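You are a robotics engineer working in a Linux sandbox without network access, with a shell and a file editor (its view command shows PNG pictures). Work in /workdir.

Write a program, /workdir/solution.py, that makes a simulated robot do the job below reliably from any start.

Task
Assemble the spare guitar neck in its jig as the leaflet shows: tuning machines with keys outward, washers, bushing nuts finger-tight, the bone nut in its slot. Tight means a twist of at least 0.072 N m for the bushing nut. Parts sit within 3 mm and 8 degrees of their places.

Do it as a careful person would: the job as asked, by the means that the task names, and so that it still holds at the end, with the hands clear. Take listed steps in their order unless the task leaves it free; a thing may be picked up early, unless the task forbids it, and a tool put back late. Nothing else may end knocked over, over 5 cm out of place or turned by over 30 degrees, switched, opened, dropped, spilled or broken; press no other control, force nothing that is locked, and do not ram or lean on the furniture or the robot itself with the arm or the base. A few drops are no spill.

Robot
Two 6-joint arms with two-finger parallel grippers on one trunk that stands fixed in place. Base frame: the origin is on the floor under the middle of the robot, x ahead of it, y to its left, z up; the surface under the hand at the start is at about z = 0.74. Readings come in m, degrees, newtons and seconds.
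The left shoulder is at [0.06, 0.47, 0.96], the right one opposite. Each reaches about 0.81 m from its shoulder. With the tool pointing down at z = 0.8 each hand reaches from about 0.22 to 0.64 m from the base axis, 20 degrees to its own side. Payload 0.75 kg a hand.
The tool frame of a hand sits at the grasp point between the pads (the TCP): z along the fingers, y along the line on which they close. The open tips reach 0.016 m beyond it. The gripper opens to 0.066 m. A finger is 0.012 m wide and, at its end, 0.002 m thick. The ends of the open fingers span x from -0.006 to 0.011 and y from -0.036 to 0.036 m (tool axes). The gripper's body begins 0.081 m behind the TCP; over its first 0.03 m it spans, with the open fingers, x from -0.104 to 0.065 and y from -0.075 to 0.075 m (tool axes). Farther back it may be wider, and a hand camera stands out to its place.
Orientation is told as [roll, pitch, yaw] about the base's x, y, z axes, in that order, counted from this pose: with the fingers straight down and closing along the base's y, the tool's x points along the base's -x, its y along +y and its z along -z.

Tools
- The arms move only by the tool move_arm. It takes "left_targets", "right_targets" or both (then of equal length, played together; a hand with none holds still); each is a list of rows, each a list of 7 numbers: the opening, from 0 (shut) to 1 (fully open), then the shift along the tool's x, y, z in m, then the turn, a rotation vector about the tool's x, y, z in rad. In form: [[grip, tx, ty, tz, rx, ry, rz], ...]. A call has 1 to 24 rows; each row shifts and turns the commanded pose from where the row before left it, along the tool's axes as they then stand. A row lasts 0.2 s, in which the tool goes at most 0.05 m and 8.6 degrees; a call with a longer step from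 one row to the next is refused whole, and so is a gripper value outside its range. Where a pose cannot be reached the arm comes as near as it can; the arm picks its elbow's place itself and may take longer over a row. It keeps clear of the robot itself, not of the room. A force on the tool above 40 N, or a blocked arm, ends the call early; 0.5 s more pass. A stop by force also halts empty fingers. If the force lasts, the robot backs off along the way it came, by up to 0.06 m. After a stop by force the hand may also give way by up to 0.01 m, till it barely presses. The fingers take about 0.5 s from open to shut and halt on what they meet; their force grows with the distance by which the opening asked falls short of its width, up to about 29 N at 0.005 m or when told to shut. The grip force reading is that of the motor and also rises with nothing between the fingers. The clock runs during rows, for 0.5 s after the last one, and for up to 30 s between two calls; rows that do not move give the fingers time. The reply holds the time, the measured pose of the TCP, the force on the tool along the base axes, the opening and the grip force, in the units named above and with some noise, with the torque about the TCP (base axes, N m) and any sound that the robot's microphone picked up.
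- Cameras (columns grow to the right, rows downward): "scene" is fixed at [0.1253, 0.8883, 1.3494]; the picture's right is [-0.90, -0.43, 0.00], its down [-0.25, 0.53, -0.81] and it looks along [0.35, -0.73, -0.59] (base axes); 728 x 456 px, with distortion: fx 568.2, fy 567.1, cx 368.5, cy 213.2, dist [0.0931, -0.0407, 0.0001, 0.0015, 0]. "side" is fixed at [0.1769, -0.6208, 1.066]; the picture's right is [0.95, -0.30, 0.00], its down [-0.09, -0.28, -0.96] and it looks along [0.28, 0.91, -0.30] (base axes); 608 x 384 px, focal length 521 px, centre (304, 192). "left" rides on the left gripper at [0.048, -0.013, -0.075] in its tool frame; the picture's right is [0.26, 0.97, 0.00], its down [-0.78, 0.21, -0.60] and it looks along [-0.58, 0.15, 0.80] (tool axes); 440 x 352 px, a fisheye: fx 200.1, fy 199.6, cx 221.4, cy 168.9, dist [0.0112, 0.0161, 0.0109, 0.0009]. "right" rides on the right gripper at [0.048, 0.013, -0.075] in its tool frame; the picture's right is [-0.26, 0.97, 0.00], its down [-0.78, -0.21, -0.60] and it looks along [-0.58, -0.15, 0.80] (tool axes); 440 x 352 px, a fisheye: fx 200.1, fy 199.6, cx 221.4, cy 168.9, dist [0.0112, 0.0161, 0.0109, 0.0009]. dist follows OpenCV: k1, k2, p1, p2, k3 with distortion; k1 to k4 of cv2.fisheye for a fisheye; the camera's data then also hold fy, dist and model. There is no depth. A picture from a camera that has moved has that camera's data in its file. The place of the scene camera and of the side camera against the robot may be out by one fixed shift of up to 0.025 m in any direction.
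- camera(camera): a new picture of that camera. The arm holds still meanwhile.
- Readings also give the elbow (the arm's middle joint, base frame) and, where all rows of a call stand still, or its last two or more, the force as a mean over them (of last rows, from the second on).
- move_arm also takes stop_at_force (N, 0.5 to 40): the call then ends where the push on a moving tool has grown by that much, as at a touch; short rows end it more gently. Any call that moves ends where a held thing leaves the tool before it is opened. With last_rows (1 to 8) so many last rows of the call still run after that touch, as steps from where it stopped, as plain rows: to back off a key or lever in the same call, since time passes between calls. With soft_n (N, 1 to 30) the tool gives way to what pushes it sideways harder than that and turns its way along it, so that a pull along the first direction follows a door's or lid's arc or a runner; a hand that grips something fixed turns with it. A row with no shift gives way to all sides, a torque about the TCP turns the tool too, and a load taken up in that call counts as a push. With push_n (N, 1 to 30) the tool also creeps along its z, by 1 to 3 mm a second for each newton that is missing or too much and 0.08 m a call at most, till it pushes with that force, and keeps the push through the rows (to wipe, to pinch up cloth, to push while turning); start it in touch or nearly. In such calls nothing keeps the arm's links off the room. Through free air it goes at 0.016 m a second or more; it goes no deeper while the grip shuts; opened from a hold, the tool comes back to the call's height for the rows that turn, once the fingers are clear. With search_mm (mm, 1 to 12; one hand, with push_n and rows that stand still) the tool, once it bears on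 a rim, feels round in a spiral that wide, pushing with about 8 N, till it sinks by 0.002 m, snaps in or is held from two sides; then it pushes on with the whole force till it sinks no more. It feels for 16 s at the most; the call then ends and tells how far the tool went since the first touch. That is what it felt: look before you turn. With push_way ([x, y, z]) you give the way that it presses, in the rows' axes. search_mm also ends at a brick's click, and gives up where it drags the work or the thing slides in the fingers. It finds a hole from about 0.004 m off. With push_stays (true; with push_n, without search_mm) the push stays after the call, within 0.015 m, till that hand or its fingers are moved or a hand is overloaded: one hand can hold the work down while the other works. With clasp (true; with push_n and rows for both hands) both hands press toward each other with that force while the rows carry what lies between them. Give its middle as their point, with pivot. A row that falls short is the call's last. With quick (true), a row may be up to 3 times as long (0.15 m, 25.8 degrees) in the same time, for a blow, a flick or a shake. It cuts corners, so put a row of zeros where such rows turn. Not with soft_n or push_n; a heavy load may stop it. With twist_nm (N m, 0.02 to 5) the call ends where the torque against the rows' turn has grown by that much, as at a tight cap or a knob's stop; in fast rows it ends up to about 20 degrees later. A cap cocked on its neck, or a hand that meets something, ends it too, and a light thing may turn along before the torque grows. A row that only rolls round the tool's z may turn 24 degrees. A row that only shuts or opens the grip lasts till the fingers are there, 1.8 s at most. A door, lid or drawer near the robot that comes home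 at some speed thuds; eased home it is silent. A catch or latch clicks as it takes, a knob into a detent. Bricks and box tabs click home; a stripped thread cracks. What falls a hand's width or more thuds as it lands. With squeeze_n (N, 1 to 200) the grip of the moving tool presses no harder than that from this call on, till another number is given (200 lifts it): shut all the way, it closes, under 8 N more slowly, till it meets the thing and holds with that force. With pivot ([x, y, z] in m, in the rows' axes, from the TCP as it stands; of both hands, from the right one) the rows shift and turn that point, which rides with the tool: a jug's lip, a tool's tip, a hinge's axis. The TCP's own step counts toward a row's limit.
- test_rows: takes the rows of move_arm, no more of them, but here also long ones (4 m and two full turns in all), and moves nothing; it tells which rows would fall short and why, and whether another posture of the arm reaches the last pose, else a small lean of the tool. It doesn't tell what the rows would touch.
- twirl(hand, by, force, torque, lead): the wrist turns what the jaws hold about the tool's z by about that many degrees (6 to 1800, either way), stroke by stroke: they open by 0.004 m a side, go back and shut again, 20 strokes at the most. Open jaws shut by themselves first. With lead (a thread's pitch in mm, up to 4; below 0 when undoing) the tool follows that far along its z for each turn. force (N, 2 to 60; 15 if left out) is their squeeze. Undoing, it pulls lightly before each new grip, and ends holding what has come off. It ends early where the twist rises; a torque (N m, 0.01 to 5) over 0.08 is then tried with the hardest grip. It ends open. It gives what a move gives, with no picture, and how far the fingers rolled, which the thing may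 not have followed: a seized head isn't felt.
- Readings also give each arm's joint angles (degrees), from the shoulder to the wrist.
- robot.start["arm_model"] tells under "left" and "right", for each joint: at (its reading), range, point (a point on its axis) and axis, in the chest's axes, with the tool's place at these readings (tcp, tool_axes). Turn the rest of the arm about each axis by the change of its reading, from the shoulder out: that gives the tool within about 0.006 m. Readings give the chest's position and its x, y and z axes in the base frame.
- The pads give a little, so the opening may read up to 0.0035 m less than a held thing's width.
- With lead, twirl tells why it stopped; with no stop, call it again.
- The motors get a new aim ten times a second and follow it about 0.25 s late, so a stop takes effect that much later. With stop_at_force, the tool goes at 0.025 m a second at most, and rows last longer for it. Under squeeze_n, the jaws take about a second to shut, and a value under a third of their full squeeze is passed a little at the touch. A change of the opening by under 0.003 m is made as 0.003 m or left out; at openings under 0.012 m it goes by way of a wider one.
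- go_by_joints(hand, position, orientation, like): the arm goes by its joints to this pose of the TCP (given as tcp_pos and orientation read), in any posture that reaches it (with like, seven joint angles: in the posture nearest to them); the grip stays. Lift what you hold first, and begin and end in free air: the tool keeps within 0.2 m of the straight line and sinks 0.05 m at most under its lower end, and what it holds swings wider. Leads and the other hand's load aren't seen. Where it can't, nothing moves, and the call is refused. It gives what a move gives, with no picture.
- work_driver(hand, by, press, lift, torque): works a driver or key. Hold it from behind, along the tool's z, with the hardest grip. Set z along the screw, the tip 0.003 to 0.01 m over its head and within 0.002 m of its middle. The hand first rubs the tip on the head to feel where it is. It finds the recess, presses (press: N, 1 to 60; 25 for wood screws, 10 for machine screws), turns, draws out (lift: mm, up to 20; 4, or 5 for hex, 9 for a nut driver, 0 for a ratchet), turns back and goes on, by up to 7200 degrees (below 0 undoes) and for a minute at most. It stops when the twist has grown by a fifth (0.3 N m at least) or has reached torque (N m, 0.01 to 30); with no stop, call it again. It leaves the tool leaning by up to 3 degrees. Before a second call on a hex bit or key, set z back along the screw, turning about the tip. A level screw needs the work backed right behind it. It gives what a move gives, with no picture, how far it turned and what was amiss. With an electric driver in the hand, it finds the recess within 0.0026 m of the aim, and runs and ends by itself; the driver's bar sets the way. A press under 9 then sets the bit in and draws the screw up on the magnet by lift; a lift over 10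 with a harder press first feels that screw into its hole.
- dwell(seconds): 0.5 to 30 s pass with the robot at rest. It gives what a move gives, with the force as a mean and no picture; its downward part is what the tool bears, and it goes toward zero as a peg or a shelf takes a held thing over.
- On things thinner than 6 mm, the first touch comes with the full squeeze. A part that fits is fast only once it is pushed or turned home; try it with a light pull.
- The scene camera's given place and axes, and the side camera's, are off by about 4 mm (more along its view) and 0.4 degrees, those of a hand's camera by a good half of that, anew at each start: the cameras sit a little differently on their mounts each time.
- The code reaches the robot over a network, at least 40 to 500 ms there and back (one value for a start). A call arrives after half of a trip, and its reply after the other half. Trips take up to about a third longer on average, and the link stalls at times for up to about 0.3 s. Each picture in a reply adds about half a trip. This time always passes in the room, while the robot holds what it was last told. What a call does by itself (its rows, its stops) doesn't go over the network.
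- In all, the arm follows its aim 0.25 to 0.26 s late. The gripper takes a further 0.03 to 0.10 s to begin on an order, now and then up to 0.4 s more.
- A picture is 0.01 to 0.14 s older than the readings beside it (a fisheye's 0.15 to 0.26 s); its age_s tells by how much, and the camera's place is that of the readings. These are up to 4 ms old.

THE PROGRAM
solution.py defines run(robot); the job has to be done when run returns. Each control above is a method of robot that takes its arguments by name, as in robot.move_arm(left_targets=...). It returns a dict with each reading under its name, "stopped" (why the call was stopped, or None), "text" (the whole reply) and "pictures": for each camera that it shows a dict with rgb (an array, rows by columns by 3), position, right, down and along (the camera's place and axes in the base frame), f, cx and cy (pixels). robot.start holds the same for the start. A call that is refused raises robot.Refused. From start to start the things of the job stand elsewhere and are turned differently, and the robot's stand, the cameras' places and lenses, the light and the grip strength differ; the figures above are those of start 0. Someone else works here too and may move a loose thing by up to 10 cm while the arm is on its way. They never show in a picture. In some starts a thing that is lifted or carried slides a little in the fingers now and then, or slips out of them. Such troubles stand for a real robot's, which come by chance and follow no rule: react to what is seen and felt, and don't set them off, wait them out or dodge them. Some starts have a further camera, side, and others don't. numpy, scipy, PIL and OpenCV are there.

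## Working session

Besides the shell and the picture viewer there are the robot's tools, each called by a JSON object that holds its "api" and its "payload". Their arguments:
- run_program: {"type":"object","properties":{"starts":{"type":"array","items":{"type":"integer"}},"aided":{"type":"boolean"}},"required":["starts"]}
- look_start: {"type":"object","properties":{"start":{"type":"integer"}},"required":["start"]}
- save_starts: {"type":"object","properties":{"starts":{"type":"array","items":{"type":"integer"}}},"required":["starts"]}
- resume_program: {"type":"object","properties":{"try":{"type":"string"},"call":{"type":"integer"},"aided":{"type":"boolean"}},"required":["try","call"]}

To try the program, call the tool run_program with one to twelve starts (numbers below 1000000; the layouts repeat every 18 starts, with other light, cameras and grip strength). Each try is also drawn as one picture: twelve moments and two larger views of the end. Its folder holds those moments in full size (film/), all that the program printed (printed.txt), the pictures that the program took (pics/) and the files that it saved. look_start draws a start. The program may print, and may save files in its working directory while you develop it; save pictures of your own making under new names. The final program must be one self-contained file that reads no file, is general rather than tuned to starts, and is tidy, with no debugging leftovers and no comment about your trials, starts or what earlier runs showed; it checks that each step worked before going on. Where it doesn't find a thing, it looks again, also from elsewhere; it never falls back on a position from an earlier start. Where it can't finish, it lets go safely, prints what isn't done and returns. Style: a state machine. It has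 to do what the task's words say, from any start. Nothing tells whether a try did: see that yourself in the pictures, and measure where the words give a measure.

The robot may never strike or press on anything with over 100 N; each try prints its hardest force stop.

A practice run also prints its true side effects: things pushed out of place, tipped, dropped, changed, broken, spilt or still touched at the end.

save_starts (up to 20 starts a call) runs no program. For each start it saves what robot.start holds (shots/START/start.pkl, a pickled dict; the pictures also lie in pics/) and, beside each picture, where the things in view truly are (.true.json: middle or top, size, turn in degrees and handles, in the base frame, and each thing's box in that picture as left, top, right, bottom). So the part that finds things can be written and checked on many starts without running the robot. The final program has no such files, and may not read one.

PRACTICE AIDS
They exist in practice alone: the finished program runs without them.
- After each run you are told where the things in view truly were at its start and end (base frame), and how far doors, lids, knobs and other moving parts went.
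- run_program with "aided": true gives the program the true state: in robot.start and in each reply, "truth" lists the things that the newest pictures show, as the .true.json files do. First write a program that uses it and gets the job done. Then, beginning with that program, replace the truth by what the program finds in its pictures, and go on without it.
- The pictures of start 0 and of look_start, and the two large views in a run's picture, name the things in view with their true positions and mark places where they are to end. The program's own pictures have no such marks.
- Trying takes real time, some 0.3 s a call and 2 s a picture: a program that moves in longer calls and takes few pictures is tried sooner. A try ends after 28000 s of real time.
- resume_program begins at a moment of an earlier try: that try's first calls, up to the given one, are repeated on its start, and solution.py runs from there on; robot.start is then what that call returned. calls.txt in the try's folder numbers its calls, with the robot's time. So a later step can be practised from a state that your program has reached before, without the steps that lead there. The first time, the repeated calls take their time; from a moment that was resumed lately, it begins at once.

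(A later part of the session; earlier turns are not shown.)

{"api": "run_program", "payload": {"starts": [402,403,404,405,406,407,408,409,410,411,412,413]}}

```text
start 402: the program ran to its end; ended at 3326 s after 1536 calls; force stops 0; side effects: none; picture: runs/072_start402/film.png
truly, at the start (base frame, m): guitar neck middle [0.633, 0.215, 0.775], turned -90.0 degrees; tuning machine middle [0.372, 0.468, 0.76], turned -98.0 degrees; washer middle [0.37, 0.115, 0.753], turned -90.0 degrees; tuning machine middle [0.41, 0.291, 0.76], turned 37.0 degrees; washer middle [0.374, 0.076, 0.749], turned -75.0 degrees; tuning machine middle [0.388, 0.395, 0.76], turned -100.0 degrees; washer middle [0.403, 0.043, 0.757], turned -90.0 degrees; tuning machine middle [0.446, 0.374, 0.76], turned -3.0 degrees; washer middle [0.403, 0.007, 0.757], turned -90.0 degrees; tuning machine middle [0.333, 0.245, 0.76], turned 16.0 degrees; washer middle [0.388, -0.025, 0.749], turned -88.0 degrees; tuning machine middle [0.41, 0.214, 0.76], turned -90.0 degrees; washer middle [0.403, -0.065, 0.757], turned -90.0 degrees; bone nut middle [0.383, -0.103, 0.76], turned -90.0 degrees; bushing nut middle [0.608, 0.09, 0.746], turned -145.0 degrees; bushing nut middle [0.501, -0.13, 0.746], turned 82.0 degrees
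truly, at the end (base frame, m): guitar neck middle [0.517, 0.215, 0.783], turned -90.0 degrees; tuning machine middle [0.554, -0.025, 0.78], turned -90.0 degrees; washer middle [0.54, 0.015, 0.786], turned -134.0 degrees; tuning machine middle [0.48, 0.015, 0.781], turned 89.0 degrees; washer middle [0.494, 0.015, 0.786], turned -108.0 degrees; tuning machine middle [0.554, -0.065, 0.78], turned -91.0 degrees; washer middle [0.54, -0.025, 0.786], turned -118.0 degrees; tuning machine middle [0.48, -0.065, 0.78], turned 89.0 degrees; washer middle [0.494, -0.025, 0.786], turned -90.0 degrees; tuning machine middle [0.554, 0.015, 0.78], turned -91.0 degrees; washer middle [0.494, -0.065, 0.786], turned -68.0 degrees; tuning machine middle [0.48, -0.025, 0.78], turned 89.0 degrees; washer middle [0.54, -0.065, 0.786], turned -125.0 degrees; bone nut middle [0.516, 0.072, 0.795], turned -90.0 degrees; bushing nut middle [0.54, -0.025, 0.785], turned -64.0 degrees; bushing nut middle [0.54, -0.065, 0.785], turned -9.0 degrees

start 403: the program ran to its end; ended at 3749 s after 1841 calls; force stops 0; side effects: none; picture: runs/072_start403/film.png
truly, at the start (base frame, m): guitar neck middle [0.633, 0.215, 0.775], turned -90.0 degrees; tuning machine middle [0.422, 0.442, 0.76], turned 97.0 degrees; washer middle [0.378, 0.119, 0.749], turned -95.0 degrees; tuning machine middle [0.416, 0.359, 0.76], turned -131.0 degrees; washer middle [0.415, 0.077, 0.753], turned -92.0 degrees; tuning machine middle [0.391, 0.517, 0.76], turned 130.0 degrees; washer middle [0.375, 0.086, 0.749], turned -77.0 degrees; tuning machine middle [0.446, 0.537, 0.76], turned -2.0 degrees; washer middle [0.375, 0.004, 0.749], turned -103.0 degrees; tuning machine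 middle [0.4, 0.263, 0.76], turned 43.0 degrees; washer middle [0.403, -0.029, 0.757], turned -90.0 degrees; tuning machine middle [0.45, 0.026, 0.76], turned 73.0 degrees; washer middle [0.416, -0.061, 0.749], turned -91.0 degrees; bone nut middle [0.383, -0.103, 0.76], turned -90.0 degrees; bushing nut middle [0.374, -0.055, 0.754], turned 89.0 degrees; bushing nut middle [0.348, 0.348, 0.746], turned 157.0 degrees
truly, at the end (base frame, m): guitar neck middle [0.517, 0.215, 0.783], turned -90.0 degrees; tuning machine middle [0.554, -0.065, 0.78], turned -91.0 degrees; washer middle [0.494, 0.015, 0.786], turned -151.0 degrees; tuning machine middle [0.48, -0.065, 0.78], turned 89.0 degrees; washer middle [0.54, 0.015, 0.786], turned -135.0 degrees; tuning machine middle [0.48, -0.025, 0.78], turned 89.0 degrees; washer middle [0.494, -0.025, 0.786], turned -127.0 degrees; tuning machine middle [0.554, -0.025, 0.78], turned -90.0 degrees; washer middle [0.54, -0.065, 0.786], turned -61.0 degrees; tuning machine middle [0.554, 0.015, 0.78], turned -91.0 degrees; washer middle [0.54, -0.025, 0.786], turned -102.0 degrees; tuning machine middle [0.48, 0.015, 0.78], turned 89.0 degrees; washer middle [0.494, -0.065, 0.786], turned 146.0 degrees; bone nut middle [0.516, 0.073, 0.795], turned -90.0 degrees; bushing nut middle [0.494, -0.065, 0.785], turned 35.0 degrees; bushing nut middle [0.54, 0.015, 0.785], turned 128.0 degrees
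In state machines: stopped in row 7 (left hand): the held thing left the tool; the commanded pose is now the measured one
In state nuts: no loose bushing nut is in sight
In state nuts: no loose bushing nut is in sight
In state nuts: no bushing nut can be brought to its place
In state nuts: no bushing nut can be brought to its place

start 404: the program ran to its end; ended at 3653 s after 1656 calls; force stops 0; side effects: none; picture: runs/072_start404/film.png
truly, at the start (base frame, m): guitar neck middle [0.583, 0.115, 0.775], turned -90.0 degrees; tuning machine middle [0.312, 0.288, 0.76], turned -155.0 degrees; washer middle [0.318, -0.011, 0.749], turned -86.0 degrees; tuning machine middle [0.374, 0.444, 0.76], turned 46.0 degrees; washer middle [0.321, -0.049, 0.749], turned -85.0 degrees; tuning machine middle [0.33, 0.369, 0.76], turned 160.0 degrees; washer middle [0.353, -0.057, 0.757], turned -90.0 degrees; tuning machine middle [0.319, 0.175, 0.76], turned -75.0 degrees; washer middle [0.335, -0.091, 0.749], turned -85.0 degrees; tuning machine middle [0.395, 0.152, 0.76], turned -24.0 degrees; washer middle [0.321, -0.146, 0.749], turned -99.0 degrees; tuning machine middle [0.326, 0.1, 0.76], turned -138.0 degrees; washer middle [0.365, -0.158, 0.749], turned -88.0 degrees; bone nut middle [0.333, -0.203, 0.76], turned -90.0 degrees; bushing nut middle [0.537, 0.246, 0.746], turned 31.0 degrees; bushing nut middle [0.4, -0.055, 0.746], turned -107.0 degrees
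truly, at the end (base frame, m): guitar neck middle [0.466, 0.115, 0.783], turned -90.0 degrees; tuning machine middle [0.504, -0.165, 0.78], turned -91.0 degrees; washer middle [0.49, -0.085, 0.786], turned -112.0 degrees; tuning machine middle [0.504, -0.085, 0.78], turned -91.0 degrees; washer middle [0.49, -0.125, 0.786], turned -97.0 degrees; tuning machine middle [0.504, -0.125, 0.78], turned -90.0 degrees; washer middle [0.444, -0.125, 0.786], turned -93.0 degrees; tuning machine middle [0.43, -0.085, 0.78], turned 89.0 degrees; washer middle [0.49, -0.165, 0.786], turned -49.0 degrees; tuning machine middle [0.43, -0.124, 0.78], turned 88.0 degrees; washer middle [0.444, -0.165, 0.786], turned -159.0 degrees; tuning machine middle [0.43, -0.165, 0.78], turned 89.0 degrees; washer middle [0.444, -0.085, 0.786], turned -73.0 degrees; bone nut middle [0.467, -0.028, 0.795], turned -90.0 degrees; bushing nut middle [0.444, -0.085, 0.785], turned 62.0 degrees; bushing nut middle [0.49, -0.125, 0.785], turned -66.0 degrees
In state machines: a tuning machine is not where it was

start 405: the program ran to its end; ended at 2017 s after 1244 calls; force stops 0; side effects: none; picture: runs/072_start405/film.png
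truly, at the start (base frame, m): guitar neck middle [0.633, 0.215, 0.775], turned -90.0 degrees; tuning machine middle [0.406, 0.526, 0.76], turned 86.0 degrees; washer middle [0.413, 0.128, 0.749], turned -89.0 degrees; tuning machine middle [0.364, 0.388, 0.76], turned -116.0 degrees; washer middle [0.383, 0.093, 0.749], turned -89.0 degrees; tuning machine middle [0.436, 0.369, 0.76], turned -20.0 degrees; washer middle [0.403, 0.043, 0.757], turned -90.0 degrees; tuning machine middle [0.369, 0.269, 0.76], turned -69.0 degrees; washer middle [0.389, 0.005, 0.749], turned -76.0 degrees; tuning machine middle [0.388, 0.448, 0.76], turned -59.0 degrees; washer middle [0.403, -0.029, 0.757], turned -90.0 degrees; tuning machine middle [0.441, 0.19, 0.76], turned -167.0 degrees; washer middle [0.403, -0.065, 0.757], turned -90.0 degrees; bone nut middle [0.383, -0.103, 0.76], turned -90.0 degrees; bushing nut middle [0.423, 0.258, 0.746], turned -6.0 degrees; bushing nut middle [0.569, 0.131, 0.746], turned 50.0 degrees
truly, at the end (base frame, m): guitar neck middle [0.517, 0.214, 0.783], turned -90.0 degrees; tuning machine middle [0.554, -0.025, 0.78], turned -90.0 degrees; washer middle [0.494, 0.014, 0.786], turned -15.0 degrees; tuning machine middle [0.48, -0.065, 0.78], turned 90.0 degrees; washer middle [0.493, -0.025, 0.786], turned -89.0 degrees; tuning machine middle [0.48, 0.015, 0.78], turned 90.0 degrees; washer middle [0.398, 0.047, 0.755], turned -126.0 degrees; tuning machine middle [0.48, -0.025, 0.78], turned 90.0 degrees; washer middle [0.492, -0.066, 0.786], turned -33.0 degrees; tuning machine middle [0.554, -0.065, 0.78], turned -91.0 degrees; washer middle [0.539, 0.013, 0.786], turned -95.0 degrees; tuning machine middle [0.554, 0.015,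 0.78], turned -91.0 degrees; washer middle [0.54, -0.066, 0.786], turned -98.0 degrees; bone nut middle [0.383, -0.103, 0.76], turned -90.0 degrees; bushing nut middle [0.423, 0.258, 0.746], turned -6.0 degrees; bushing nut middle [0.452, 0.137, 0.746], turned 20.0 degrees
In state machines: a tuning machine does not go into its pocket
In state washers: the fingers have missed a washer
In state washers: no loose washer is in sight
In state washers: no loose washer is in sight
In state washers: no loose washer is in sight
In state washers: no loose washer is in sight
In state washers: no loose washer is in sight
In state washers: no washer can be brought to its place
In state washers: no loose washer is in sight
In state washers: no loose washer is in sight
In state washers: no washer can be brought to its place
In state washers: no loose washer is in sight
In state washers: no loose washer is in sight
Not done: a washer is not on its post
Not done: a bushing nut is not tight
Not done: a bushing nut is not tight
Not done: a bushing nut is not tight
Not done: a bushing nut is not tight
Not done: a bushing nut is not tight
Not done: a bushing nut is not tight
Not done: a bone nut is not in its slot

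start 406: the program ran to its end; ended at 3326 s after 1700 calls; force stops 0; side effects: none; picture: runs/072_start406/film.png
truly, at the start (base frame, m): guitar neck middle [0.633, 0.215, 0.775], turned -90.0 degrees; tuning machine middle [0.456, 0.459, 0.76], turned -153.0 degrees; washer middle [0.416, 0.125, 0.749], turned -92.0 degrees; tuning machine middle [0.358, 0.525, 0.76], turned 109.0 degrees; washer middle [0.388, 0.092, 0.749], turned -82.0 degrees; tuning machine middle [0.39, 0.467, 0.76], turned 117.0 degrees; washer middle [0.377, 0.054, 0.749], turned -85.0 degrees; tuning machine middle [0.424, 0.36, 0.76], turned -66.0 degrees; washer middle [0.389, 0.009, 0.749], turned -87.0 degrees; tuning machine middle [0.44, 0.295, 0.76], turned -1.0 degrees; washer middle [0.389, -0.028, 0.749], turned -82.0 degrees; tuning machine middle [0.449, 0.211, 0.76], turned 108.0 degrees; washer middle [0.38, -0.063, 0.749], turned -77.0 degrees; bone nut middle [0.384, -0.103, 0.76], turned -90.0 degrees; bushing nut middle [0.391, 0.283, 0.746], turned -50.0 degrees; bushing nut middle [0.579, 0.302, 0.746], turned -30.0 degrees
truly, at the end (base frame, m): guitar neck middle [0.517, 0.215, 0.783], turned -90.0 degrees; tuning machine middle [0.554, -0.025, 0.78], turned -90.0 degrees; washer middle [0.54, 0.015, 0.786], turned -174.0 degrees; tuning machine middle [0.554, 0.015, 0.78], turned -91.0 degrees; washer middle [0.494, 0.015, 0.786], turned -106.0 degrees; tuning machine middle [0.554, -0.065, 0.78], turned -91.0 degrees; washer middle [0.54, -0.025, 0.786], turned 158.0 degrees; tuning machine middle [0.48, -0.065, 0.78], turned 89.0 degrees; washer middle [0.494, -0.025, 0.786], turned -68.0 degrees; tuning machine middle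 [0.48, 0.015, 0.78], turned 89.0 degrees; washer middle [0.54, -0.065, 0.786], turned -58.0 degrees; tuning machine middle [0.48, -0.025, 0.78], turned 89.0 degrees; washer middle [0.494, -0.065, 0.786], turned -64.0 degrees; bone nut middle [0.517, 0.072, 0.795], turned -90.0 degrees; bushing nut middle [0.494, -0.025, 0.785], turned -171.0 degrees; bushing nut middle [0.494, 0.015, 0.785], turned 23.0 degrees
In state machines: a tuning machine does not stand flat in its pocket

start 407: the program ran to its end; ended at 2098 s after 1290 calls; force stops 0; side effects: none; picture: runs/072_start407/film.png
truly, at the start (base frame, m): guitar neck middle [0.633, 0.215, 0.775], turned -90.0 degrees; tuning machine middle [0.408, 0.401, 0.76], turned 125.0 degrees; washer middle [0.374, 0.122, 0.749], turned -97.0 degrees; tuning machine middle [0.406, 0.533, 0.76], turned -68.0 degrees; washer middle [0.403, 0.079, 0.757], turned -90.0 degrees; tuning machine middle [0.453, 0.106, 0.76], turned -131.0 degrees; washer middle [0.374, 0.045, 0.749], turned -98.0 degrees; tuning machine middle [0.448, 0.315, 0.76], turned -88.0 degrees; washer middle [0.403, 0.007, 0.757], turned -90.0 degrees; tuning machine middle [0.342, 0.329, 0.76], turned 19.0 degrees; washer middle [0.38, -0.025, 0.749], turned -95.0 degrees; tuning machine middle [0.35, 0.212, 0.76], turned 92.0 degrees; washer middle [0.417, -0.065, 0.749], turned -86.0 degrees; bone nut middle [0.383, -0.103, 0.76], turned -90.0 degrees; bushing nut middle [0.59, 0.294, 0.746], turned -108.0 degrees; bushing nut middle [0.327, 0.172, 0.746], turned 99.0 degrees
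truly, at the end (base frame, m): guitar neck middle [0.518, 0.215, 0.783], turned -90.0 degrees; tuning machine middle [0.554, -0.065, 0.78], turned -91.0 degrees; washer middle [0.494, 0.016, 0.786], turned -143.0 degrees; tuning machine middle [0.554, -0.025, 0.78], turned -90.0 degrees; tuning machine middle [0.48, -0.065, 0.78], turned 89.0 degrees; washer middle [0.539, -0.065, 0.786], turned -146.0 degrees; tuning machine middle [0.48, -0.025, 0.78], turned 90.0 degrees; washer middle [0.54, 0.015, 0.786], turned -90.0 degrees; tuning machine middle [0.48, 0.015, 0.78], turned 89.0 degrees; washer middle [0.494, -0.067, 0.786], turned -31.0 degrees; tuning machine middle [0.554, 0.015, 0.78], turned -90.0 degrees; washer middle [0.492, -0.025, 0.786], turned -40.0 degrees; bone nut middle [0.383, -0.103, 0.76], turned -90.0 degrees; bushing nut middle [0.59, 0.294, 0.746], turned -108.0 degrees; bushing nut middle [0.327, 0.172, 0.746], turned 99.0 degrees; bushing nut middle [0.452, 0.186, 0.746], turned -20.0 degrees
In state washers: the fingers have missed a washer
In state washers: a washer is not where it was
In state washers: the fingers have missed a washer
In state washers: stopped in row 3 (right hand): the held thing left the tool; the commanded pose is now the measured one
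In state washers: no loose washer is in sight
In state washers: no loose washer is in sight
In state washers: no loose washer is in sight
In state washers: no loose washer is in sight
In state washers: no loose washer is in sight
In state washers: no loose washer is in sight
In state washers: no loose washer is in sight
In state washers: no washer can be brought to its place
In state washers: no loose washer is in sight
In state washers: no loose washer is in sight
In state washers: no washer can be brought to its place
Not done: a washer is not on its post
Not done: a bushing nut is not tight
Not done: a bushing nut is not tight
Not done: a bushing nut is not tight
Not done: a bushing nut is not tight
Not done: a bushing nut is not tight
Not done: a bushing nut is not tight
Not done: a bone nut is not in its slot

start 408: the program ran to its end; ended at 3403 s after 1769 calls; force stops 0; side effects: none; picture: runs/072_start408/film.png
truly, at the start (base frame, m): guitar neck middle [0.633, 0.215, 0.775], turned -90.0 degrees; tuning machine middle [0.349, 0.547, 0.76], turned -159.0 degrees; washer middle [0.406, 0.128, 0.749], turned -99.0 degrees; tuning machine middle [0.378, 0.429, 0.76], turned 170.0 degrees; washer middle [0.384, 0.093, 0.749], turned -99.0 degrees; tuning machine middle [0.427, 0.509, 0.76], turned -51.0 degrees; washer middle [0.378, 0.042, 0.749], turned -64.0 degrees; tuning machine middle [0.418, 0.276, 0.76], turned -39.0 degrees; washer middle [0.391, 0.008, 0.753], turned -97.0 degrees; tuning machine middle [0.339, 0.342, 0.76], turned -32.0 degrees; washer middle [0.403, -0.029, 0.757], turned -90.0 degrees; tuning machine middle [0.462, 0.11, 0.76], turned -180.0 degrees; washer middle [0.377, -0.068, 0.749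], turned -59.0 degrees; bone nut middle [0.383, -0.103, 0.76], turned -90.0 degrees; bushing nut middle [0.589, 0.363, 0.746], turned 70.0 degrees; bushing nut middle [0.421, 0.192, 0.746], turned 21.0 degrees
truly, at the end (base frame, m): guitar neck middle [0.518, 0.215, 0.785], turned -90.0 degrees; tuning machine middle [0.554, -0.065, 0.782], turned -91.0 degrees; washer middle [0.494, 0.015, 0.788], turned -77.0 degrees; tuning machine middle [0.48, 0.015, 0.783], turned 89.0 degrees; washer middle [0.541, 0.015, 0.787], turned -93.0 degrees; tuning machine middle [0.48, -0.063, 0.783], turned 85.0 degrees; washer middle [0.494, -0.025, 0.788], turned -116.0 degrees; tuning machine middle [0.48, -0.025, 0.783], turned 89.0 degrees; washer middle [0.54, -0.025, 0.788], turned 111.0 degrees; tuning machine middle [0.554, 0.015, 0.782], turned -91.0 degrees; washer middle [0.54, -0.065, 0.788], turned -106.0 degrees; tuning machine middle [0.554, -0.025, 0.782], turned -90.0 degrees; washer middle [0.494, -0.064, 0.788], turned -46.0 degrees; bone nut middle [0.517, 0.073, 0.797], turned -90.0 degrees; bushing nut middle [0.541, 0.015, 0.787], turned 53.0 degrees; bushing nut middle [0.495, 0.015, 0.788], turned -52.0 degrees
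In state washers: the fingers have missed a washer
In state washers: the fingers have missed a washer
In state washers: no loose washer is in sight

start 409: the program ran to its end; ended at 3738 s after 1677 calls; force stops 0; side effects: none; picture: runs/072_start409/film.png
truly, at the start (base frame, m): guitar neck middle [0.583, 0.115, 0.775], turned -90.0 degrees; tuning machine middle [0.34, 0.323, 0.76], turned 84.0 degrees; washer middle [0.364, 0.018, 0.753], turned -84.0 degrees; tuning machine middle [0.319, 0.394, 0.76], turned -53.0 degrees; washer middle [0.353, -0.021, 0.757], turned -90.0 degrees; tuning machine middle [0.293, 0.243, 0.76], turned -87.0 degrees; washer middle [0.326, -0.056, 0.749], turned -107.0 degrees; tuning machine middle [0.406, 0.277, 0.76], turned 163.0 degrees; washer middle [0.353, -0.093, 0.757], turned -90.0 degrees; tuning machine middle [0.314, 0.139, 0.76], turned 100.0 degrees; washer middle [0.353, -0.129, 0.757], turned -90.0 degrees; tuning machine middle [0.401, -0.141, 0.76], turned 131.0 degrees; washer middle [0.327, -0.167, 0.749], turned -91.0 degrees; bone nut middle [0.333, -0.203, 0.76], turned -90.0 degrees; bushing nut middle [0.535, 0.158, 0.746], turned 179.0 degrees; bushing nut middle [0.395, 0.044, 0.746], turned -138.0 degrees
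truly, at the end (base frame, m): guitar neck middle [0.467, 0.115, 0.783], turned -90.0 degrees; tuning machine middle [0.504, -0.125, 0.78], turned -90.0 degrees; washer middle [0.444, -0.085, 0.786], turned -168.0 degrees; tuning machine middle [0.504, -0.085, 0.78], turned -91.0 degrees; washer middle [0.444, -0.165, 0.786], turned -102.0 degrees; tuning machine middle [0.43, -0.085, 0.78], turned 89.0 degrees; washer middle [0.49, -0.125, 0.786], turned -102.0 degrees; tuning machine middle [0.504, -0.165, 0.78], turned -91.0 degrees; washer middle [0.49, -0.085, 0.786], turned -83.0 degrees; tuning machine middle [0.43, -0.164, 0.78], turned 89.0 degrees; washer middle [0.49, -0.165, 0.786], turned -110.0 degrees; tuning machine middle [0.43, -0.125, 0.78], turned 89.0 degrees; washer middle [0.444, -0.125, 0.786], turned -42.0 degrees; bone nut middle [0.467, -0.028, 0.795], turned -90.0 degrees; bushing nut middle [0.444, -0.165, 0.785], turned 5.0 degrees; bushing nut middle [0.444, -0.125, 0.785], turned -46.0 degrees

start 410: the program ran to its end; ended at 3711 s after 1884 calls; force stops 12, the hardest at 57 N; side effects: none; picture: runs/072_start410/film.png
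truly, at the start (base frame, m): guitar neck middle [0.633, 0.215, 0.775], turned -90.0 degrees; tuning machine middle [0.433, 0.46, 0.76], turned 154.0 degrees; washer middle [0.391, 0.126, 0.749], turned -86.0 degrees; tuning machine middle [0.361, 0.498, 0.76], turned 17.0 degrees; washer middle [0.378, 0.09, 0.749], turned -105.0 degrees; tuning machine middle [0.352, 0.355, 0.76], turned -81.0 degrees; washer middle [0.389, 0.047, 0.749], turned -93.0 degrees; tuning machine middle [0.427, 0.321, 0.76], turned 121.0 degrees; washer middle [0.414, 0.006, 0.753], turned -88.0 degrees; tuning machine middle [0.391, 0.257, 0.76], turned -97.0 degrees; washer middle [0.38, -0.026, 0.749], turned -100.0 degrees; tuning machine middle [0.434, 0.168, 0.76], turned 97.0 degrees; washer middle [0.38, -0.065, 0.749], turned -87.0 degrees; bone nut middle [0.383, -0.103, 0.76], turned -90.0 degrees; bushing nut middle [0.587, 0.323, 0.746], turned -137.0 degrees; bushing nut middle [0.404, 0.219, 0.746], turned -59.0 degrees
truly, at the end (base frame, m): guitar neck middle [0.516, 0.215, 0.783], turned -90.0 degrees; tuning machine middle [0.554, -0.065, 0.78], turned -91.0 degrees; washer middle [0.494, 0.015, 0.786], turned -100.0 degrees; tuning machine middle [0.554, -0.025, 0.78], turned -90.0 degrees; washer middle [0.494, -0.025, 0.786], turned -160.0 degrees; tuning machine middle [0.48, -0.065, 0.78], turned 89.0 degrees; washer middle [0.54, -0.025, 0.786], turned -169.0 degrees; tuning machine middle [0.48, 0.015, 0.78], turned 89.0 degrees; washer middle [0.54, 0.015, 0.786], turned -120.0 degrees; tuning machine middle [0.48, -0.025, 0.78], turned 89.0 degrees; washer middle [0.54, -0.065, 0.786], turned 177.0 degrees; tuning machine middle [0.554, 0.015,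 0.78], turned -91.0 degrees; washer middle [0.494, -0.065, 0.786], turned -64.0 degrees; bone nut middle [0.517, 0.072, 0.795], turned -90.0 degrees; bushing nut middle [0.54, -0.025, 0.785], turned 69.0 degrees; bushing nut middle [0.54, 0.015, 0.785], turned -169.0 degrees
In state nuts: a bushing nut does not go over its post
In state nuts: the fingers do not get down round a bushing nut

start 411: the program ran to its end; ended at 3965 s after 1720 calls; force stops 0; side effects: none; picture: runs/072_start411/film.png
truly, at the start (base frame, m): guitar neck middle [0.633, 0.215, 0.775], turned -90.0 degrees; tuning machine middle [0.386, 0.544, 0.76], turned 133.0 degrees; washer middle [0.38, 0.121, 0.749], turned -104.0 degrees; tuning machine middle [0.415, 0.351, 0.76], turned -79.0 degrees; washer middle [0.403, 0.079, 0.757], turned -90.0 degrees; tuning machine middle [0.341, 0.303, 0.76], turned 73.0 degrees; washer middle [0.367, 0.056, 0.749], turned -87.0 degrees; tuning machine middle [0.346, 0.43, 0.76], turned 123.0 degrees; washer middle [0.378, 0.016, 0.749], turned -80.0 degrees; tuning machine middle [0.42, 0.276, 0.76], turned -156.0 degrees; washer middle [0.413, -0.024, 0.753], turned -82.0 degrees; tuning machine middle [0.416, 0.204, 0.76], turned 38.0 degrees; washer middle [0.415, -0.057, 0.749], turned -90.0 degrees; bone nut middle [0.383, -0.103, 0.76], turned -90.0 degrees; bushing nut middle [0.569, 0.315, 0.746], turned -49.0 degrees; bushing nut middle [0.569, 0.271, 0.746], turned 178.0 degrees
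truly, at the end (base frame, m): guitar neck middle [0.517, 0.215, 0.783], turned -90.0 degrees; tuning machine middle [0.554, 0.015, 0.78], turned -91.0 degrees; washer middle [0.494, -0.025, 0.786], turned -153.0 degrees; tuning machine middle [0.554, -0.065, 0.78], turned -91.0 degrees; washer middle [0.54, -0.025, 0.786], turned -107.0 degrees; tuning machine middle [0.48, -0.065, 0.78], turned 89.0 degrees; washer middle [0.494, 0.015, 0.786], turned -49.0 degrees; tuning machine middle [0.554, -0.025, 0.78], turned -90.0 degrees; washer middle [0.54, -0.065, 0.786], turned -27.0 degrees; tuning machine middle [0.48, -0.025, 0.78], turned 89.0 degrees; washer middle [0.54, 0.015, 0.786], turned -45.0 degrees; tuning machine middle [0.48, 0.015, 0.78], turned 89.0 degrees; washer middle [0.494, -0.065, 0.786], turned -92.0 degrees; bone nut middle [0.516, 0.072, 0.795], turned -90.0 degrees; bushing nut middle [0.494, 0.015, 0.785], turned 15.0 degrees; bushing nut middle [0.494, -0.065, 0.785], turned -19.0 degrees
In state washers: the fingers have missed a washer

start 412: the program ran to its end; ended at 2116 s after 1086 calls; force stops 0; side effects: none; picture: runs/072_start412/film.png
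truly, at the start (base frame, m): guitar neck middle [0.583, 0.115, 0.775], turned -90.0 degrees; tuning machine middle [0.326, 0.403, 0.76], turned -12.0 degrees; washer middle [0.335, 0.013, 0.749], turned -100.0 degrees; tuning machine middle [0.337, 0.337, 0.76], turned -141.0 degrees; washer middle [0.333, -0.022, 0.749], turned -91.0 degrees; tuning machine middle [0.341, 0.28, 0.76], turned -81.0 degrees; washer middle [0.321, -0.079, 0.749], turned -101.0 degrees; tuning machine middle [0.321, 0.218, 0.76], turned -111.0 degrees; washer middle [0.353, -0.093, 0.757], turned -90.0 degrees; tuning machine middle [0.4, 0.366, 0.76], turned 122.0 degrees; washer middle [0.364, -0.13, 0.753], turned -96.0 degrees; tuning machine middle [0.372, 0.14, 0.76], turned -118.0 degrees; washer middle [0.323, -0.169, 0.749], turned -96.0 degrees; bone nut middle [0.333, -0.203, 0.76], turned -90.0 degrees; bushing nut middle [0.347, 0.048, 0.754], turned -90.0 degrees; bushing nut middle [0.412, -0.075, 0.746], turned -26.0 degrees
truly, at the end (base frame, m): guitar neck middle [0.583, 0.115, 0.775], turned -90.0 degrees; tuning machine middle [0.504, -0.085, 0.78], turned -90.0 degrees; tuning machine middle [0.504, -0.165, 0.78], turned -90.0 degrees; tuning machine middle [0.429, -0.085, 0.78], turned 90.0 degrees; washer middle [0.321, -0.079, 0.749], turned -101.0 degrees; tuning machine middle [0.43, -0.125, 0.78], turned 90.0 degrees; tuning machine middle [0.506, -0.125, 0.78], turned -90.0 degrees; tuning machine middle [0.403, 0.004, 0.76], turned -4.0 degrees; washer middle [0.323, -0.169, 0.749], turned -96.0 degrees; bone nut middle [0.333, -0.203, 0.76], turned -90.0 degrees; bushing nut middle [0.347, 0.048, 0.754], turned -90.0 degrees; bushing nut middle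 [0.404, -0.226, 0.746], turned -175.0 degrees; bushing nut middle [0.387, 0.017, 0.746], turned 58.0 degrees; bushing nut middle [0.283, 0.138, 0.746], turned 155.0 degrees; bushing nut middle [0.375, 0.087, 0.746], turned 131.0 degrees
In state machines: the fingers have missed a bushing nut
In state machines: the fingers have lost a tuning machine
In state recover: stopped in row 5 (left hand): the held thing left the tool; the commanded pose is now the measured one
In state machines: the fingers have lost a tuning machine
In state machines: stopped in row 14 (right hand): the held thing left the tool; the commanded pose is now the measured one
In state machines: a tuning machine is not in sight
In state machines: a tuning machine is not in sight
In state machines: a tuning machine is not in sight
In state machines: a tuning machine is not in sight
In state machines: the fingers have missed a tuning machine
In state machines: a tuning machine is not in sight
In state machines: a tuning machine is not in sight
In state machines: a tuning machine is not in sight
In state machines: a tuning machine is not in sight
In state machines: a tuning machine is not in sight
Not done: a tuning machine is not in its pocket
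Not done: the neck is not in the jig
Not done: a washer is not on its post
Not done: a washer is not on its post
Not done: a washer is not on its post
Not done: a washer is not on its post
Not done: a washer is not on its post
Not done: a washer is not on its post
Not done: a bushing nut is not tight
Not done: a bushing nut is not tight
Not done: a bushing nut is not tight
Not done: a bushing nut is not tight
Not done: a bushing nut is not tight
Not done: a bushing nut is not tight
Not done: a bone nut is not in its slot

start 413: the program ran to its end; ended at 3355 s after 1611 calls; force stops 0; side effects: none; picture: runs/072_start413/film.png
truly, at the start (base frame, m): guitar neck middle [0.633, 0.215, 0.775], turned -90.0 degrees; tuning machine middle [0.354, 0.45, 0.76], turned -47.0 degrees; washer middle [0.403, 0.115, 0.757], turned -90.0 degrees; tuning machine middle [0.449, 0.155, 0.76], turned -39.0 degrees; washer middle [0.403, 0.079, 0.757], turned -90.0 degrees; tuning machine middle [0.344, 0.541, 0.76], turned 23.0 degrees; washer middle [0.403, 0.043, 0.757], turned -90.0 degrees; tuning machine middle [0.41, 0.257, 0.76], turned 107.0 degrees; washer middle [0.414, 0.008, 0.753], turned -87.0 degrees; tuning machine middle [0.395, 0.354, 0.76], turned -49.0 degrees; washer middle [0.367, -0.031, 0.754], turned -95.0 degrees; tuning machine middle [0.45, 0.41, 0.76], turned 7.0 degrees; washer middle [0.403, -0.065, 0.757], turned -90.0 degrees; bone nut middle [0.383, -0.103, 0.76], turned -90.0 degrees; bushing nut middle [0.451, 0.058, 0.746], turned 52.0 degrees; bushing nut middle [0.59, 0.139, 0.746], turned -137.0 degrees
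truly, at the end (base frame, m): guitar neck middle [0.517, 0.215, 0.783], turned -90.0 degrees; tuning machine middle [0.48, -0.025, 0.78], turned 89.0 degrees; washer middle [0.54, 0.015, 0.786], turned -28.0 degrees; tuning machine middle [0.554, -0.025, 0.78], turned -90.0 degrees; washer middle [0.54, -0.025, 0.786], turned -117.0 degrees; tuning machine middle [0.554, -0.065, 0.78], turned -91.0 degrees; washer middle [0.54, -0.065, 0.786], turned -102.0 degrees; tuning machine middle [0.48, 0.015, 0.78], turned 89.0 degrees; washer middle [0.494, -0.065, 0.786], turned 16.0 degrees; tuning machine middle [0.554, 0.015, 0.78], turned -91.0 degrees; washer middle [0.494, 0.015, 0.786], turned -14.0 degrees; tuning machine middle [0.48, -0.064, 0.78], turned 89.0 degrees; washer middle [0.494, -0.025, 0.786], turned -111.0 degrees; bone nut middle [0.516, 0.072, 0.795], turned -90.0 degrees; bushing nut middle [0.494, -0.025, 0.785], turned 23.0 degrees; bushing nut middle [0.494, 0.015, 0.785], turned 155.0 degrees
In state machines: a tuning machine does not stand flat in its pocket
In state washers: a washer has tipped up between the fingers
In state recover: stopped in row 3 (left hand): the held thing left the tool; the commanded pose is now the measured one
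In state washers: a washer is not where it was
```

```bash
cd /workdir; ls runs/072_start405/pics | tail -4; cat "runs/072_start405/pics/$(ls runs/072_start405/pics | grep json | tail -1)" | head -c 900; echo; sed -n '700,703p' runs/072_start405/calls.txt | cut -c1-200; for s in 405 407 408 410 412; do echo $s $(ls runs/072_start$s/pics/*.png | wc -l) $(ls runs/072_start$s/film | tr '\n' ' '); done; grep -v "camera\|move_arm *$\|go_by_joints *$" runs/072_start410/calls.txt | head -20 | cut -c1-200; sed -n '/^class Picture/,/^class /p' src/*.py | head -150; sed -n '/^def align/,/^def /p' src/*.py | head -12; sed -n '/^def hide_fingers/,/^def /p' src/*.py; cat dev/mont.py
```

```text
996_left.json
996_left.png
998_left.json
998_left.png
{"position": [0.5971, 0.3172, 0.9233], "right": [-0.1681, 0.9827, -0.0781], "down": [0.6412, 0.1692, 0.7484], "along": [0.7488, 0.0757, -0.6585], "f": 200.1, "cx": 221.4, "cy": 168.9, "fy": 199.6, "dist": [0.0112, 0.0161, 0.0109, 0.0009], "model": "fisheye", "age_s": 0.225}
700 1141.3 s move_arm
701 1142.2 s go_by_joints
702 1143.0 s move_arm
703 1144.0 s go_by_joints
405 407 00_0s.png 01_58s.png 02_103s.png 03_182s.png 04_307s.png 05_474s.png 06_727s.png 07_951s.png 08_1172s.png 09_1369s.png 10_1687s.png 11_2017s.png
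407 444 00_0s.png 01_55s.png 02_133s.png 03_196s.png 04_312s.png 05_482s.png 06_754s.png 07_982s.png 08_1209s.png 09_1413s.png 10_1759s.png 11_2098s.png
408 237 00_0s.png 01_79s.png 02_176s.png 03_351s.png 04_541s.png 05_920s.png 06_1137s.png 07_1556s.png 08_1921s.png 09_2625s.png 10_3067s.png 11_3403s.png
410 248 00_0s.png 01_78s.png 02_168s.png 03_333s.png 04_653s.png 05_998s.png 06_1237s.png 07_1687s.png 08_2306s.png 09_2987s.png 10_3314s.png 11_3711s.png
412 355 00_0s.png 01_56s.png 02_101s.png 03_184s.png 04_306s.png 05_464s.png 06_722s.png 07_939s.png 08_1188s.png 09_1389s.png 10_1761s.png 11_2116s.png
class Picture:
    """One picture with its lens and the pose of its camera."""

    def __init__(self, data):
        self.image = np.asarray(data['rgb'], np.float32)
        self.focal = np.array([data['f'], data.get('fy', data['f'])])
        self.centre = np.array([data['cx'], data['cy']]) - 0.5
        self.fisheye = data.get('model') == 'fisheye'
        self.distortion = [float(term) for term in data.get('dist', [0] * 5)]
        self.pose = shift(*1000 * np.array(data['position']))
        self.pose[:3, :3] = Rotation.from_matrix(np.array([data['right'], data['down'], data['along']]).T).as_matrix()
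        rows, columns = np.indices(self.image.shape[:2])
        self.clear = np.hypot(columns - self.centre[0], rows - self.centre[1]) < (
            1.11 * self.focal[0] if self.fisheye else np.inf)
        self.gain = self._gain()

    @property
    def eye(self):
        return self.pose[:3, 3]

    def _gain(self):
        """Logarithm of the exposure and colour cast, read off the pale table."""
        pixels = self.image[::3, ::3].reshape(-1, 3)
        logs = np.log(pixels + 8)
        warmth, light = logs[:, 0] - logs[:, 2], logs.mean(1)
        pale = (light > np.percentile(light, 60)) & (warmth > -0.1) & (warmth < 0.42) & (pixels.max(1) < 250)
        if pale.sum() < 100:
            return np.zeros(3)
        pale &= (warmth >= np.percentile(warmth[pale], 30)) & (light >= np.percentile(light[pale], 30))
        return np.median(logs[pale], 0) - COLOURS['table']

    def _bend(self, angle):
        k, square = self.distortion, angle * angle
        return 1 + square * (k[0] + square * (k[1] + square * (k[2] + square * k[3])))

    def _pixels(self, x, y, z):
        if self.fisheye:
            radius = np.sqrt(x * x + y * y) + 1e-9
            angle = np.arctan2(radius, z)
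            scale = angle * self._bend(angle) / radius
        else:
            x, y = (np.clip(value / np.maximum(z, 1e-6), -1, 1) for value in (x, y))
            scale = 1 + (x * x + y * y) * (self.distortion[0] + (x * x + y * y) * self.distortion[1])
        return np.stack([value * scale * float(focal) + float(centre)
                         for value, focal, centre in zip((x, y), self.focal, self.centre)], -1)

    def project(self, points, pose=None):
        return self._pixels(*np.moveaxis(carry(inverse(self.pose if pose is None else pose), points), -1, 0))

    def project_all(self, poses, points):
        """Pixels of a thing's points for each of many poses."""
        rows = np.float32(inverse(self.pose)[:3] @ poses).transpose(1, 0, 2)
        return self._pixels(*(rows[..., :3] @ np.float32(points.T) + rows[..., 3:]))

    def rays(self, pixels):
        """Directions of sight through pixels of a hand's camera."""
        flat = (np.asarray(pixels, float) - self.centre) / self.focal
        radius = norm(flat) + 1e-9
        angle = radius
        for _ in range(5):
            angle = radius / self._bend(np.minimum(angle, 1.5))
        local = np.concatenate([flat * (np.sin(angle) / radius)[..., None], np.cos(angle)[..., None]], -1)
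        return local @ self.pose[:3, :3].T

    def read(self, pixels):
        """Colours at pixels, in an array of their shape."""
        return np.maximum(sample(self.image, pixels, cv2.INTER_CUBIC), 0)

    @functools.lru_cache(6)
    def _tensor(self):
        logs = cv2.GaussianBlur(np.log(self.image + 30), (0, 0), 0.6)
        logs = cv2.resize(logs, None, fx=2, fy=2, interpolation=cv2.INTER_CUBIC)
        right, down = (cv2.Sobel(logs, -1, *order, scale=0.25) for order in ((1, 0), (0, 1)))
        return np.stack([(right * right).mean(2), (right * down).mean(2), (down * down).mean(2)], -1)

    def clutter(self):
        """How strongly edges run in all directions near each pixel, as they do on a small part."""
        halved = cv2.resize(self._tensor(), None, fx=0.5, fy=0.5, interpolation=cv2.INTER_AREA)
        right, both, down = cv2.GaussianBlur(halved, (0, 0), 3).transpose(2, 0, 1)
        return np.sqrt(np.maximum((right + down) / 2 - np.hypot((right - down) / 2, both), 0))

    def view_of(self, points):
        """How well the picture shows these points: the nearer and the steeper, the better."""
        rays = self.eye - points
        return self.shows(self.project(points)) * (rays[..., 2] / norm(rays)) ** 6 * (200 / norm(rays)) ** 2

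    def edges(self, pixels):
        """Products of the slopes of brightness at pixels: right by right, right by down and down by down."""
        return sample(self._tensor(), 2 * pixels + 0.5, cv2.INTER_LINEAR)

    def balance(self, colours):
        """Logarithms of colours, freed from exposure and cast."""
        return np.log(colours + 8) - self.gain

    def shows(self, pixels, border=3):
        height, width = self.clear.shape
        columns, rows = np.rint(pixels[..., 0]).astype(int), np.rint(pixels[..., 1]).astype(int)
        inside = (columns >= border) & (columns < width - border) & (rows >= border) & (rows < height - border)
        return inside & self.clear[np.clip(rows, 0, height - 1), np.clip(columns, 0, width - 1)]

    def gradient(self, points, normals, pose=None):
        """How far the image of each point goes along its normal for a step of one mm along x, y and z."""
        pixels = self.project(points, pose)
        return np.stack([((self.project(points + 0.01 * axis, pose) - pixels) * normals).sum(-1) * 100
                         for axis in (X, Y, Z)], -1)


def colour_distance(logs, expected):
    """Squared distance of balanced colours, which forgives shade more than hue."""
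    difference = logs - expected
    shade = difference.mean(-1)
    return ((difference - shade[..., None]) ** 2).sum(-1) / 0.16 ** 2 + (shade / 0.55) ** 2


def summit(values, index):
    """Where, between the samples, the peak near index lies in each row of values."""
    rows = np.arange(len(index))
    before, peak, after = values[rows, index - 1], values[rows, index], values[rows, index + 1]
    return index + np.clip(0.5 * (before - after) / np.minimum(before - 2 * peak + after, -1e-6), -1, 1)


# ---------------------------------------------------------------- the kit's shapes

COLOURS = {name: np.log(np.array(rgb) + 8.0) for name, rgb in dict(
    table=(215, 205, 180), jig=(135, 90, 60), board=(180, 120, 65), plate=(58, 84, 138), maple=(238, 192, 118),
    rosewood=(78, 52, 46), felt=(36, 92, 52), plank=(125, 85, 45)).items()}

POSTS = [(x, y) for x in (23.0, -23.0) for y in (40.0, 0.0, -40.0)]
PLATE_TOP, POCKET_FLOOR, POCKET_HALF = 22.0, 19.4, 10.3
BOARD_TOP, PEG_SHOULDER, PEDESTAL = 7.7, 16.0, 15.3
REST_TOP = 22.0
HEAD_THICKNESS = 12.8
NECK_SEATED = shift(z=31.0)
SLOT, SLOT_FLOOR, LIP_TOP, FRETBOARD_TOP = (95.0, 100.3), 18.7, 21.9, 23.5


def pocket_pose(post):
    return upright(*post, POCKET_FLOOR, 0 if post[0] > 0 else 180)


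def rectangle(x0, x1, y0, y1):
    return np.array([[x0, y0], [x1, y0], [x1, y1], [x0, y1]], float)


def circle(radius, count=12):
    angles = np.arange(count) * 2 * np.pi / count
    return radius * np.c_[np.cos(angles), np.sin(angles)]


class Prism:
def align(picture, bodies, covariance):
    """Move the camera and the bodies, whose steps have this covariance, till their edges lie on the picture's.

    Returns the steps, the information that the picture gave on them and the share of each body's edges that fit.
    """
    starts = [picture.pose] + [body.pose for body in bodies]
    prior = np.linalg.inv(covariance + 1e-12 * np.eye(len(covariance)))
    steps, reach, rounds = np.zeros(len(prior)), None, 0
    while rounds < 2:
        points, owner, pixels, normals, before, after = visible_edges(picture, bodies)
        if len(points) < 12:
            return steps, 0 * prior, [(0, 0)] * len(bodies)
def hide_fingers(picture, tool, opening):
    """Mark the part of a hand's picture that its own fingers cover."""
    covered = np.zeros(picture.clear.shape, np.uint8)
    for sign in (-1, 1):
        wedge = np.concatenate([finger_point(sign, opening, np.linspace(0, 100, 12), front, outer)
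                                for front in (True, False) for outer in (True, False)])
        knuckle = [(x, sign * (opening / 2 + y), z) for x, z in ((20, -32), (24, -40), (24, -90)) for y in (4, 18, 30)]
        for points in (wedge[wedge[:, 2] > -35], wedge[wedge[:, 2] < -25], knuckle):
            pixels = np.rint(picture.project(carry(tool, points))).astype(np.int32)
            cv2.fillConvexPoly(covered, cv2.convexHull(pixels), 1)
    picture.clear &= cv2.dilate(covered, np.ones((5, 5))) == 0


@functools.lru_cache(64)
def hand_points(side, opening):
import sys,cv2,numpy as np
def mont(ims,cols,scale=2,out='/workdir/tmp/v.png',labels=None):
    ims=[cv2.imread(i) if isinstance(i,str) else i for i in ims]
    ims=[cv2.resize(i,None,fx=scale,fy=scale,interpolation=cv2.INTER_CUBIC) if scale!=1 else i.copy() for i in ims]
    ims=[cv2.cvtColor(i,cv2.COLOR_GRAY2BGR) if i.ndim==2 else i for i in ims]
    h=max(i.shape[0] for i in ims); w=max(i.shape[1] for i in ims)
    rows=(len(ims)+cols-1)//cols
    M=np.zeros((rows*h,cols*w,3),np.uint8)
    for k,i in enumerate(ims):
        if labels: cv2.putText(i,str(labels[k]),(3,14),0,0.5,(0,255,255),1)
        M[k//cols*h:k//cols*h+i.shape[0],k%cols*w:k%cols*w+i.shape[1]]=i
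    cv2.imwrite(out,M)
if __name__=='__main__':
    fs=sys.argv[3:]
    mont(fs,int(sys.argv[1]),float(sys.argv[2]),labels=[f.split('/')[-1] for f in fs])
```

```bash
cd /workdir && cat src/h_neck.py; sed -n '/^def check_washer/,/^def fit_washer/p' src/i_fasten.py; sed -n '/^def fit_machine/,$p' src/g_skills.py | tail -8
```

```text
# ---------------------------------------------------------------- the neck

NECK_MASS, NECK_BALANCE, HEEL, NEAR_EDGE = 0.45, 262.0, 535.0 * Y, -30.0 * X
COLLAR_HEIGHT, CARRYING_HEIGHT = 4.2, 79.0


def sight_neck(bench, spread):
    """Correct the neck's pose from the left hand's picture and the right one's from two sides.

    If the neck is in the left hand, that also tells how it lies there; meanwhile it creeps on with that hand.
    """
    arm, neck = bench.left, bench.neck
    if arm.load is neck and not arm.holds():
        raise Trouble('the fingers have lost the neck')
    expected, crept = arm.load_pose if arm.load is neck else neck.pose, np.eye(4)
    sides = [bench.right.gazing(np.array([5.0, 5.0, 50.0]), 195, yaw, 42) for yaw in (0, 75)]
    views_needed = 1 if expected[0, 3] > 60 else 2
    for widening in (1, 3):
        neck.pose = expected
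        bench.calibration.loosen(neck, widening * np.array(spread))
        fits = [bench.look(arm).fits.get(neck, (0, 1))]
        for pose in sorted(sides, key=lambda pose: norm(pose[:3, 3] - bench.right.pose[:3, 3])):
            if norm(pose[:3, 3] - bench.right.pose[:3, 3]) > 10:
                bench.right.travel(pose, FULL_OPENING)
                crept = arm.creep(bench.right.reply) if arm.load is neck else crept
            neck.pose = crept @ neck.pose
            fits.append(bench.look(bench.right).fits.get(neck, (0, 1)))
            neck.pose = inverse(crept) @ neck.pose
        debug('neck', step_between(NECK_SEATED, neck.pose)[:3], np.degrees(step_between(NECK_SEATED, neck.pose)[3:]), np.ravel(fits))
        if sum(fitting > max(15, 0.4 * due) for fitting, due in fits) >= views_needed:
            arm.held = inverse(arm.pose) @ neck.pose
            return
    neck.pose = expected
    if arm.load is not neck:
        bench.located.remove(neck)
    raise Trouble('the neck is not where it should be')


def neck_heights(neck):
    """How far the last pair of holes and the heel lie above their places."""
    return carry(neck.pose, [(0, 40, 0), HEEL])[:, 2] - NECK_SEATED[2, 3]


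def on_posts(neck):
    return norm(neck.pose[:2, 3]) < 4 and abs(heading(neck.pose)) < 2 and neck_heights(neck)[0] < 18


def resting_pose(bench):
    return shift(z=REST_TOP) @ bench.rest.pose


def grasp_neck(bench):
    """Take the neck where it balances, with the right hand's camera over the pockets.

    A neck that lies far off is first tilted on its near edge, which bends the elbow: in a straight arm under load,
    the joints' friction reads as a force that stops it.
    """
    arm, neck = bench.left, bench.neck
    places = neck.pose, NECK_SEATED, resting_pose(bench)
    for spare, lean in itertools.product((6, 3, 0), range(28, 43, 2)):
        grasp = grip_at((0, NECK_BALANCE, 1 + tip_rise(lean)), -90, lean)
        if all(arm.reaches(shift(spare, -spare) @ pose @ grasp) for pose in places):
            break
    else:
        raise Trouble('the neck is out of reach')
    bench.take(arm).travel(shift(z=45) @ neck.pose @ grasp, FULL_OPENING)
    sight_neck(bench, (3, 3, 1, 0.3, 0.3, 0.5))
    arm.land(neck.pose @ grasp, 1.5)
    arm.set_opening(0)
    if not arm.reads((38, 50)):
        raise Trouble('the fingers have missed the neck')
    arm.seize(neck, inverse(arm.pose) @ neck.pose)
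    tilt = np.degrees(max(arm.stretch(arm.pose) - LADEN_REACH, 0) / HAND_LENGTH)
    neck.pose = neck.pose @ shift(*NEAR_EDGE) @ turn(Y, -tilt) @ shift(*-NEAR_EDGE)
    arm.work([neck.pose @ inverse(arm.held)])
    arm.bear(NECK_MASS)


def move_neck(bench, pose, pace, spread):
    bench.left.slide(pose @ inverse(bench.left.held), pace=pace)
    sight_neck(bench, spread)


def neck_aim(height, pitch):
    return shift(z=height) @ NECK_SEATED @ turn(X, pitch)


def thread_neck(bench):
    """Bring the neck over the jig and lower it, headstock first, till the posts stand through their holes."""
    neck, start = bench.neck, bench.neck.pose
    for pose in (shift(z=20) @ start, shift(z=CARRYING_HEIGHT - start[2, 3]) @ start):
        move_neck(bench, pose, 12, (2, 2, 2, 1.5, 1.5, 0.5))
    for attempt in range(8):
        move_neck(bench, neck_aim(44, 1.5), 12, (2, 2, 2, 1.5, 1.5, 0.5))
        move_neck(bench, neck_aim(36, 1.5), 4, (1, 1, 1, 0.3, 0.3, 0.3))
        if norm(neck.pose[:2, 3]) < 1.6 + 0.1 * attempt:
            move_neck(bench, neck_aim(20, 1.5), 4, (1, 1, 3, 0.6, 0.3, 0.3))
            if neck_heights(neck)[0] < 28:
                move_neck(bench, neck_aim(9, 1.5), 4, (1, 1, 3, 0.6, 0.3, 0.3))
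                if on_posts(neck):
                    return
    raise Trouble('the headstock does not go over the posts')


def jiggle(arm, goal, beat):
    """Go to a pose while the first and the last joint, which leave the height alone, sweep the headstock about."""
    first, last = arm.aimed, arm.calibration.joints(arm.side, goal)
    steps = np.arange(1, 24)
    path = first + (last - first) * np.minimum(steps / 12, 1)[:, None]
    path[:-1, 0] += np.radians(0.16) * np.sin(2 * np.pi * (steps[:-1] + beat) / 17)
    path[:-1, 5] += np.radians(0.46) * np.sin(2 * np.pi * (steps[:-1] + beat) / 6)
    arm.follow(list(path), free=False)


def seat_neck(bench):
    """With the heel in the air and the headstock resting lightly, work the holes over the machines' collars."""
    arm, neck = bench.left, bench.neck
    for attempt in range(5):
        nose = neck.pose[2, 3] - NECK_SEATED[2, 3] - 6
        jiggle(arm, neck_aim(nose, np.degrees((7 - nose) / NECK_BALANCE)) @ inverse(arm.held), 23 * attempt)
        sight_neck(bench, (1, 1, 3, 1, 0.3, 0.3))
        if neck_heights(neck)[0] < COLLAR_HEIGHT - 1.5:
            return


def lay_neck(bench):
    """Let go of the neck: in the jig if the posts stand through it, else back on its rest."""
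    arm, neck = bench.left, bench.neck
    if not arm.holds():
        bench.located.remove(neck)
    elif on_posts(neck):
        arm.work([neck_aim(-2, 0.7) @ inverse(arm.held), neck_aim(-3, 0.2) @ inverse(arm.held)], pace=2)
    else:
        for pose in (arm.load_pose, resting_pose(bench)):
            arm.slide(shift(z=max(CARRYING_HEIGHT - pose[2, 3], 0)) @ pose @ inverse(arm.held), pace=12)
        arm.work([shift(z=-3) @ resting_pose(bench) @ inverse(arm.held)], pace=4)
    neck.pose, arm.load = arm.load_pose, None
    arm.bear(0.0)
    arm.work([arm.pose])
    arm.set_opening(FULL_OPENING)
    arm.slide(shift(z=45) @ arm.pose)


def fit_neck(bench):
    """Seat the neck on the machines. One that lies neither there nor on its rest is only put back on the rest."""
    neck = bench.neck
    rests = norm(step_between(neck.pose, resting_pose(bench)) * [1, 1, 1, 300, 100, 300]) < 20
    if rests:
        check_machines(bench)
    grasp_neck(bench)
    if rests:
        thread_neck(bench)
    if on_posts(neck):
        seat_neck(bench)
    lay_neck(bench)
    sight_neck(bench, (1, 1, 3, 0.6, 0.5, 0.3))
    look_over(bench, [np.array([x, y, 40.0]) for x, y in ((20, 400), (-60, 450), (30, 530), (-50, 130))], distance=170)
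    debug('neck heights', neck_heights(neck))
    if not on_posts(neck) or (neck_heights(neck) > (2.2, 5)).any():
        raise Trouble('the neck is not down in the jig')
    bench.neck_seated = True
def check_washer(bench, pictures, washer, post):
    """Look whether a washer lies round its post. The bare hole looks a little like one."""
    pose, score = fit_outline(pictures, Washer.OUTLINE, bench.on_headstock(post), (1, 1, 0.5, 0, 0, 0))
    debug('washer', post, (pose - bench.on_headstock(post))[:3, 3], round(100 * score))
    washer.pose = bench.on_headstock(post)
    if score > 0.74 and norm((pose - washer.pose)[:3, 3]) < 3:
        washer.post, washer.done = post, True
    return washer.done


def fit_washer(bench, posts):
        if rearrange(bench, later[-1:]):
            return
    arm, _ = fetch(bench, Machine, [post], rate)
    machine = arm.load
    seat_machine(bench, arm, seat)
    machine.post = post
    if not stands_in_pocket([bench.look(arm)], machine, FRESH_SLACK):
        check_machines(bench, machine)
```

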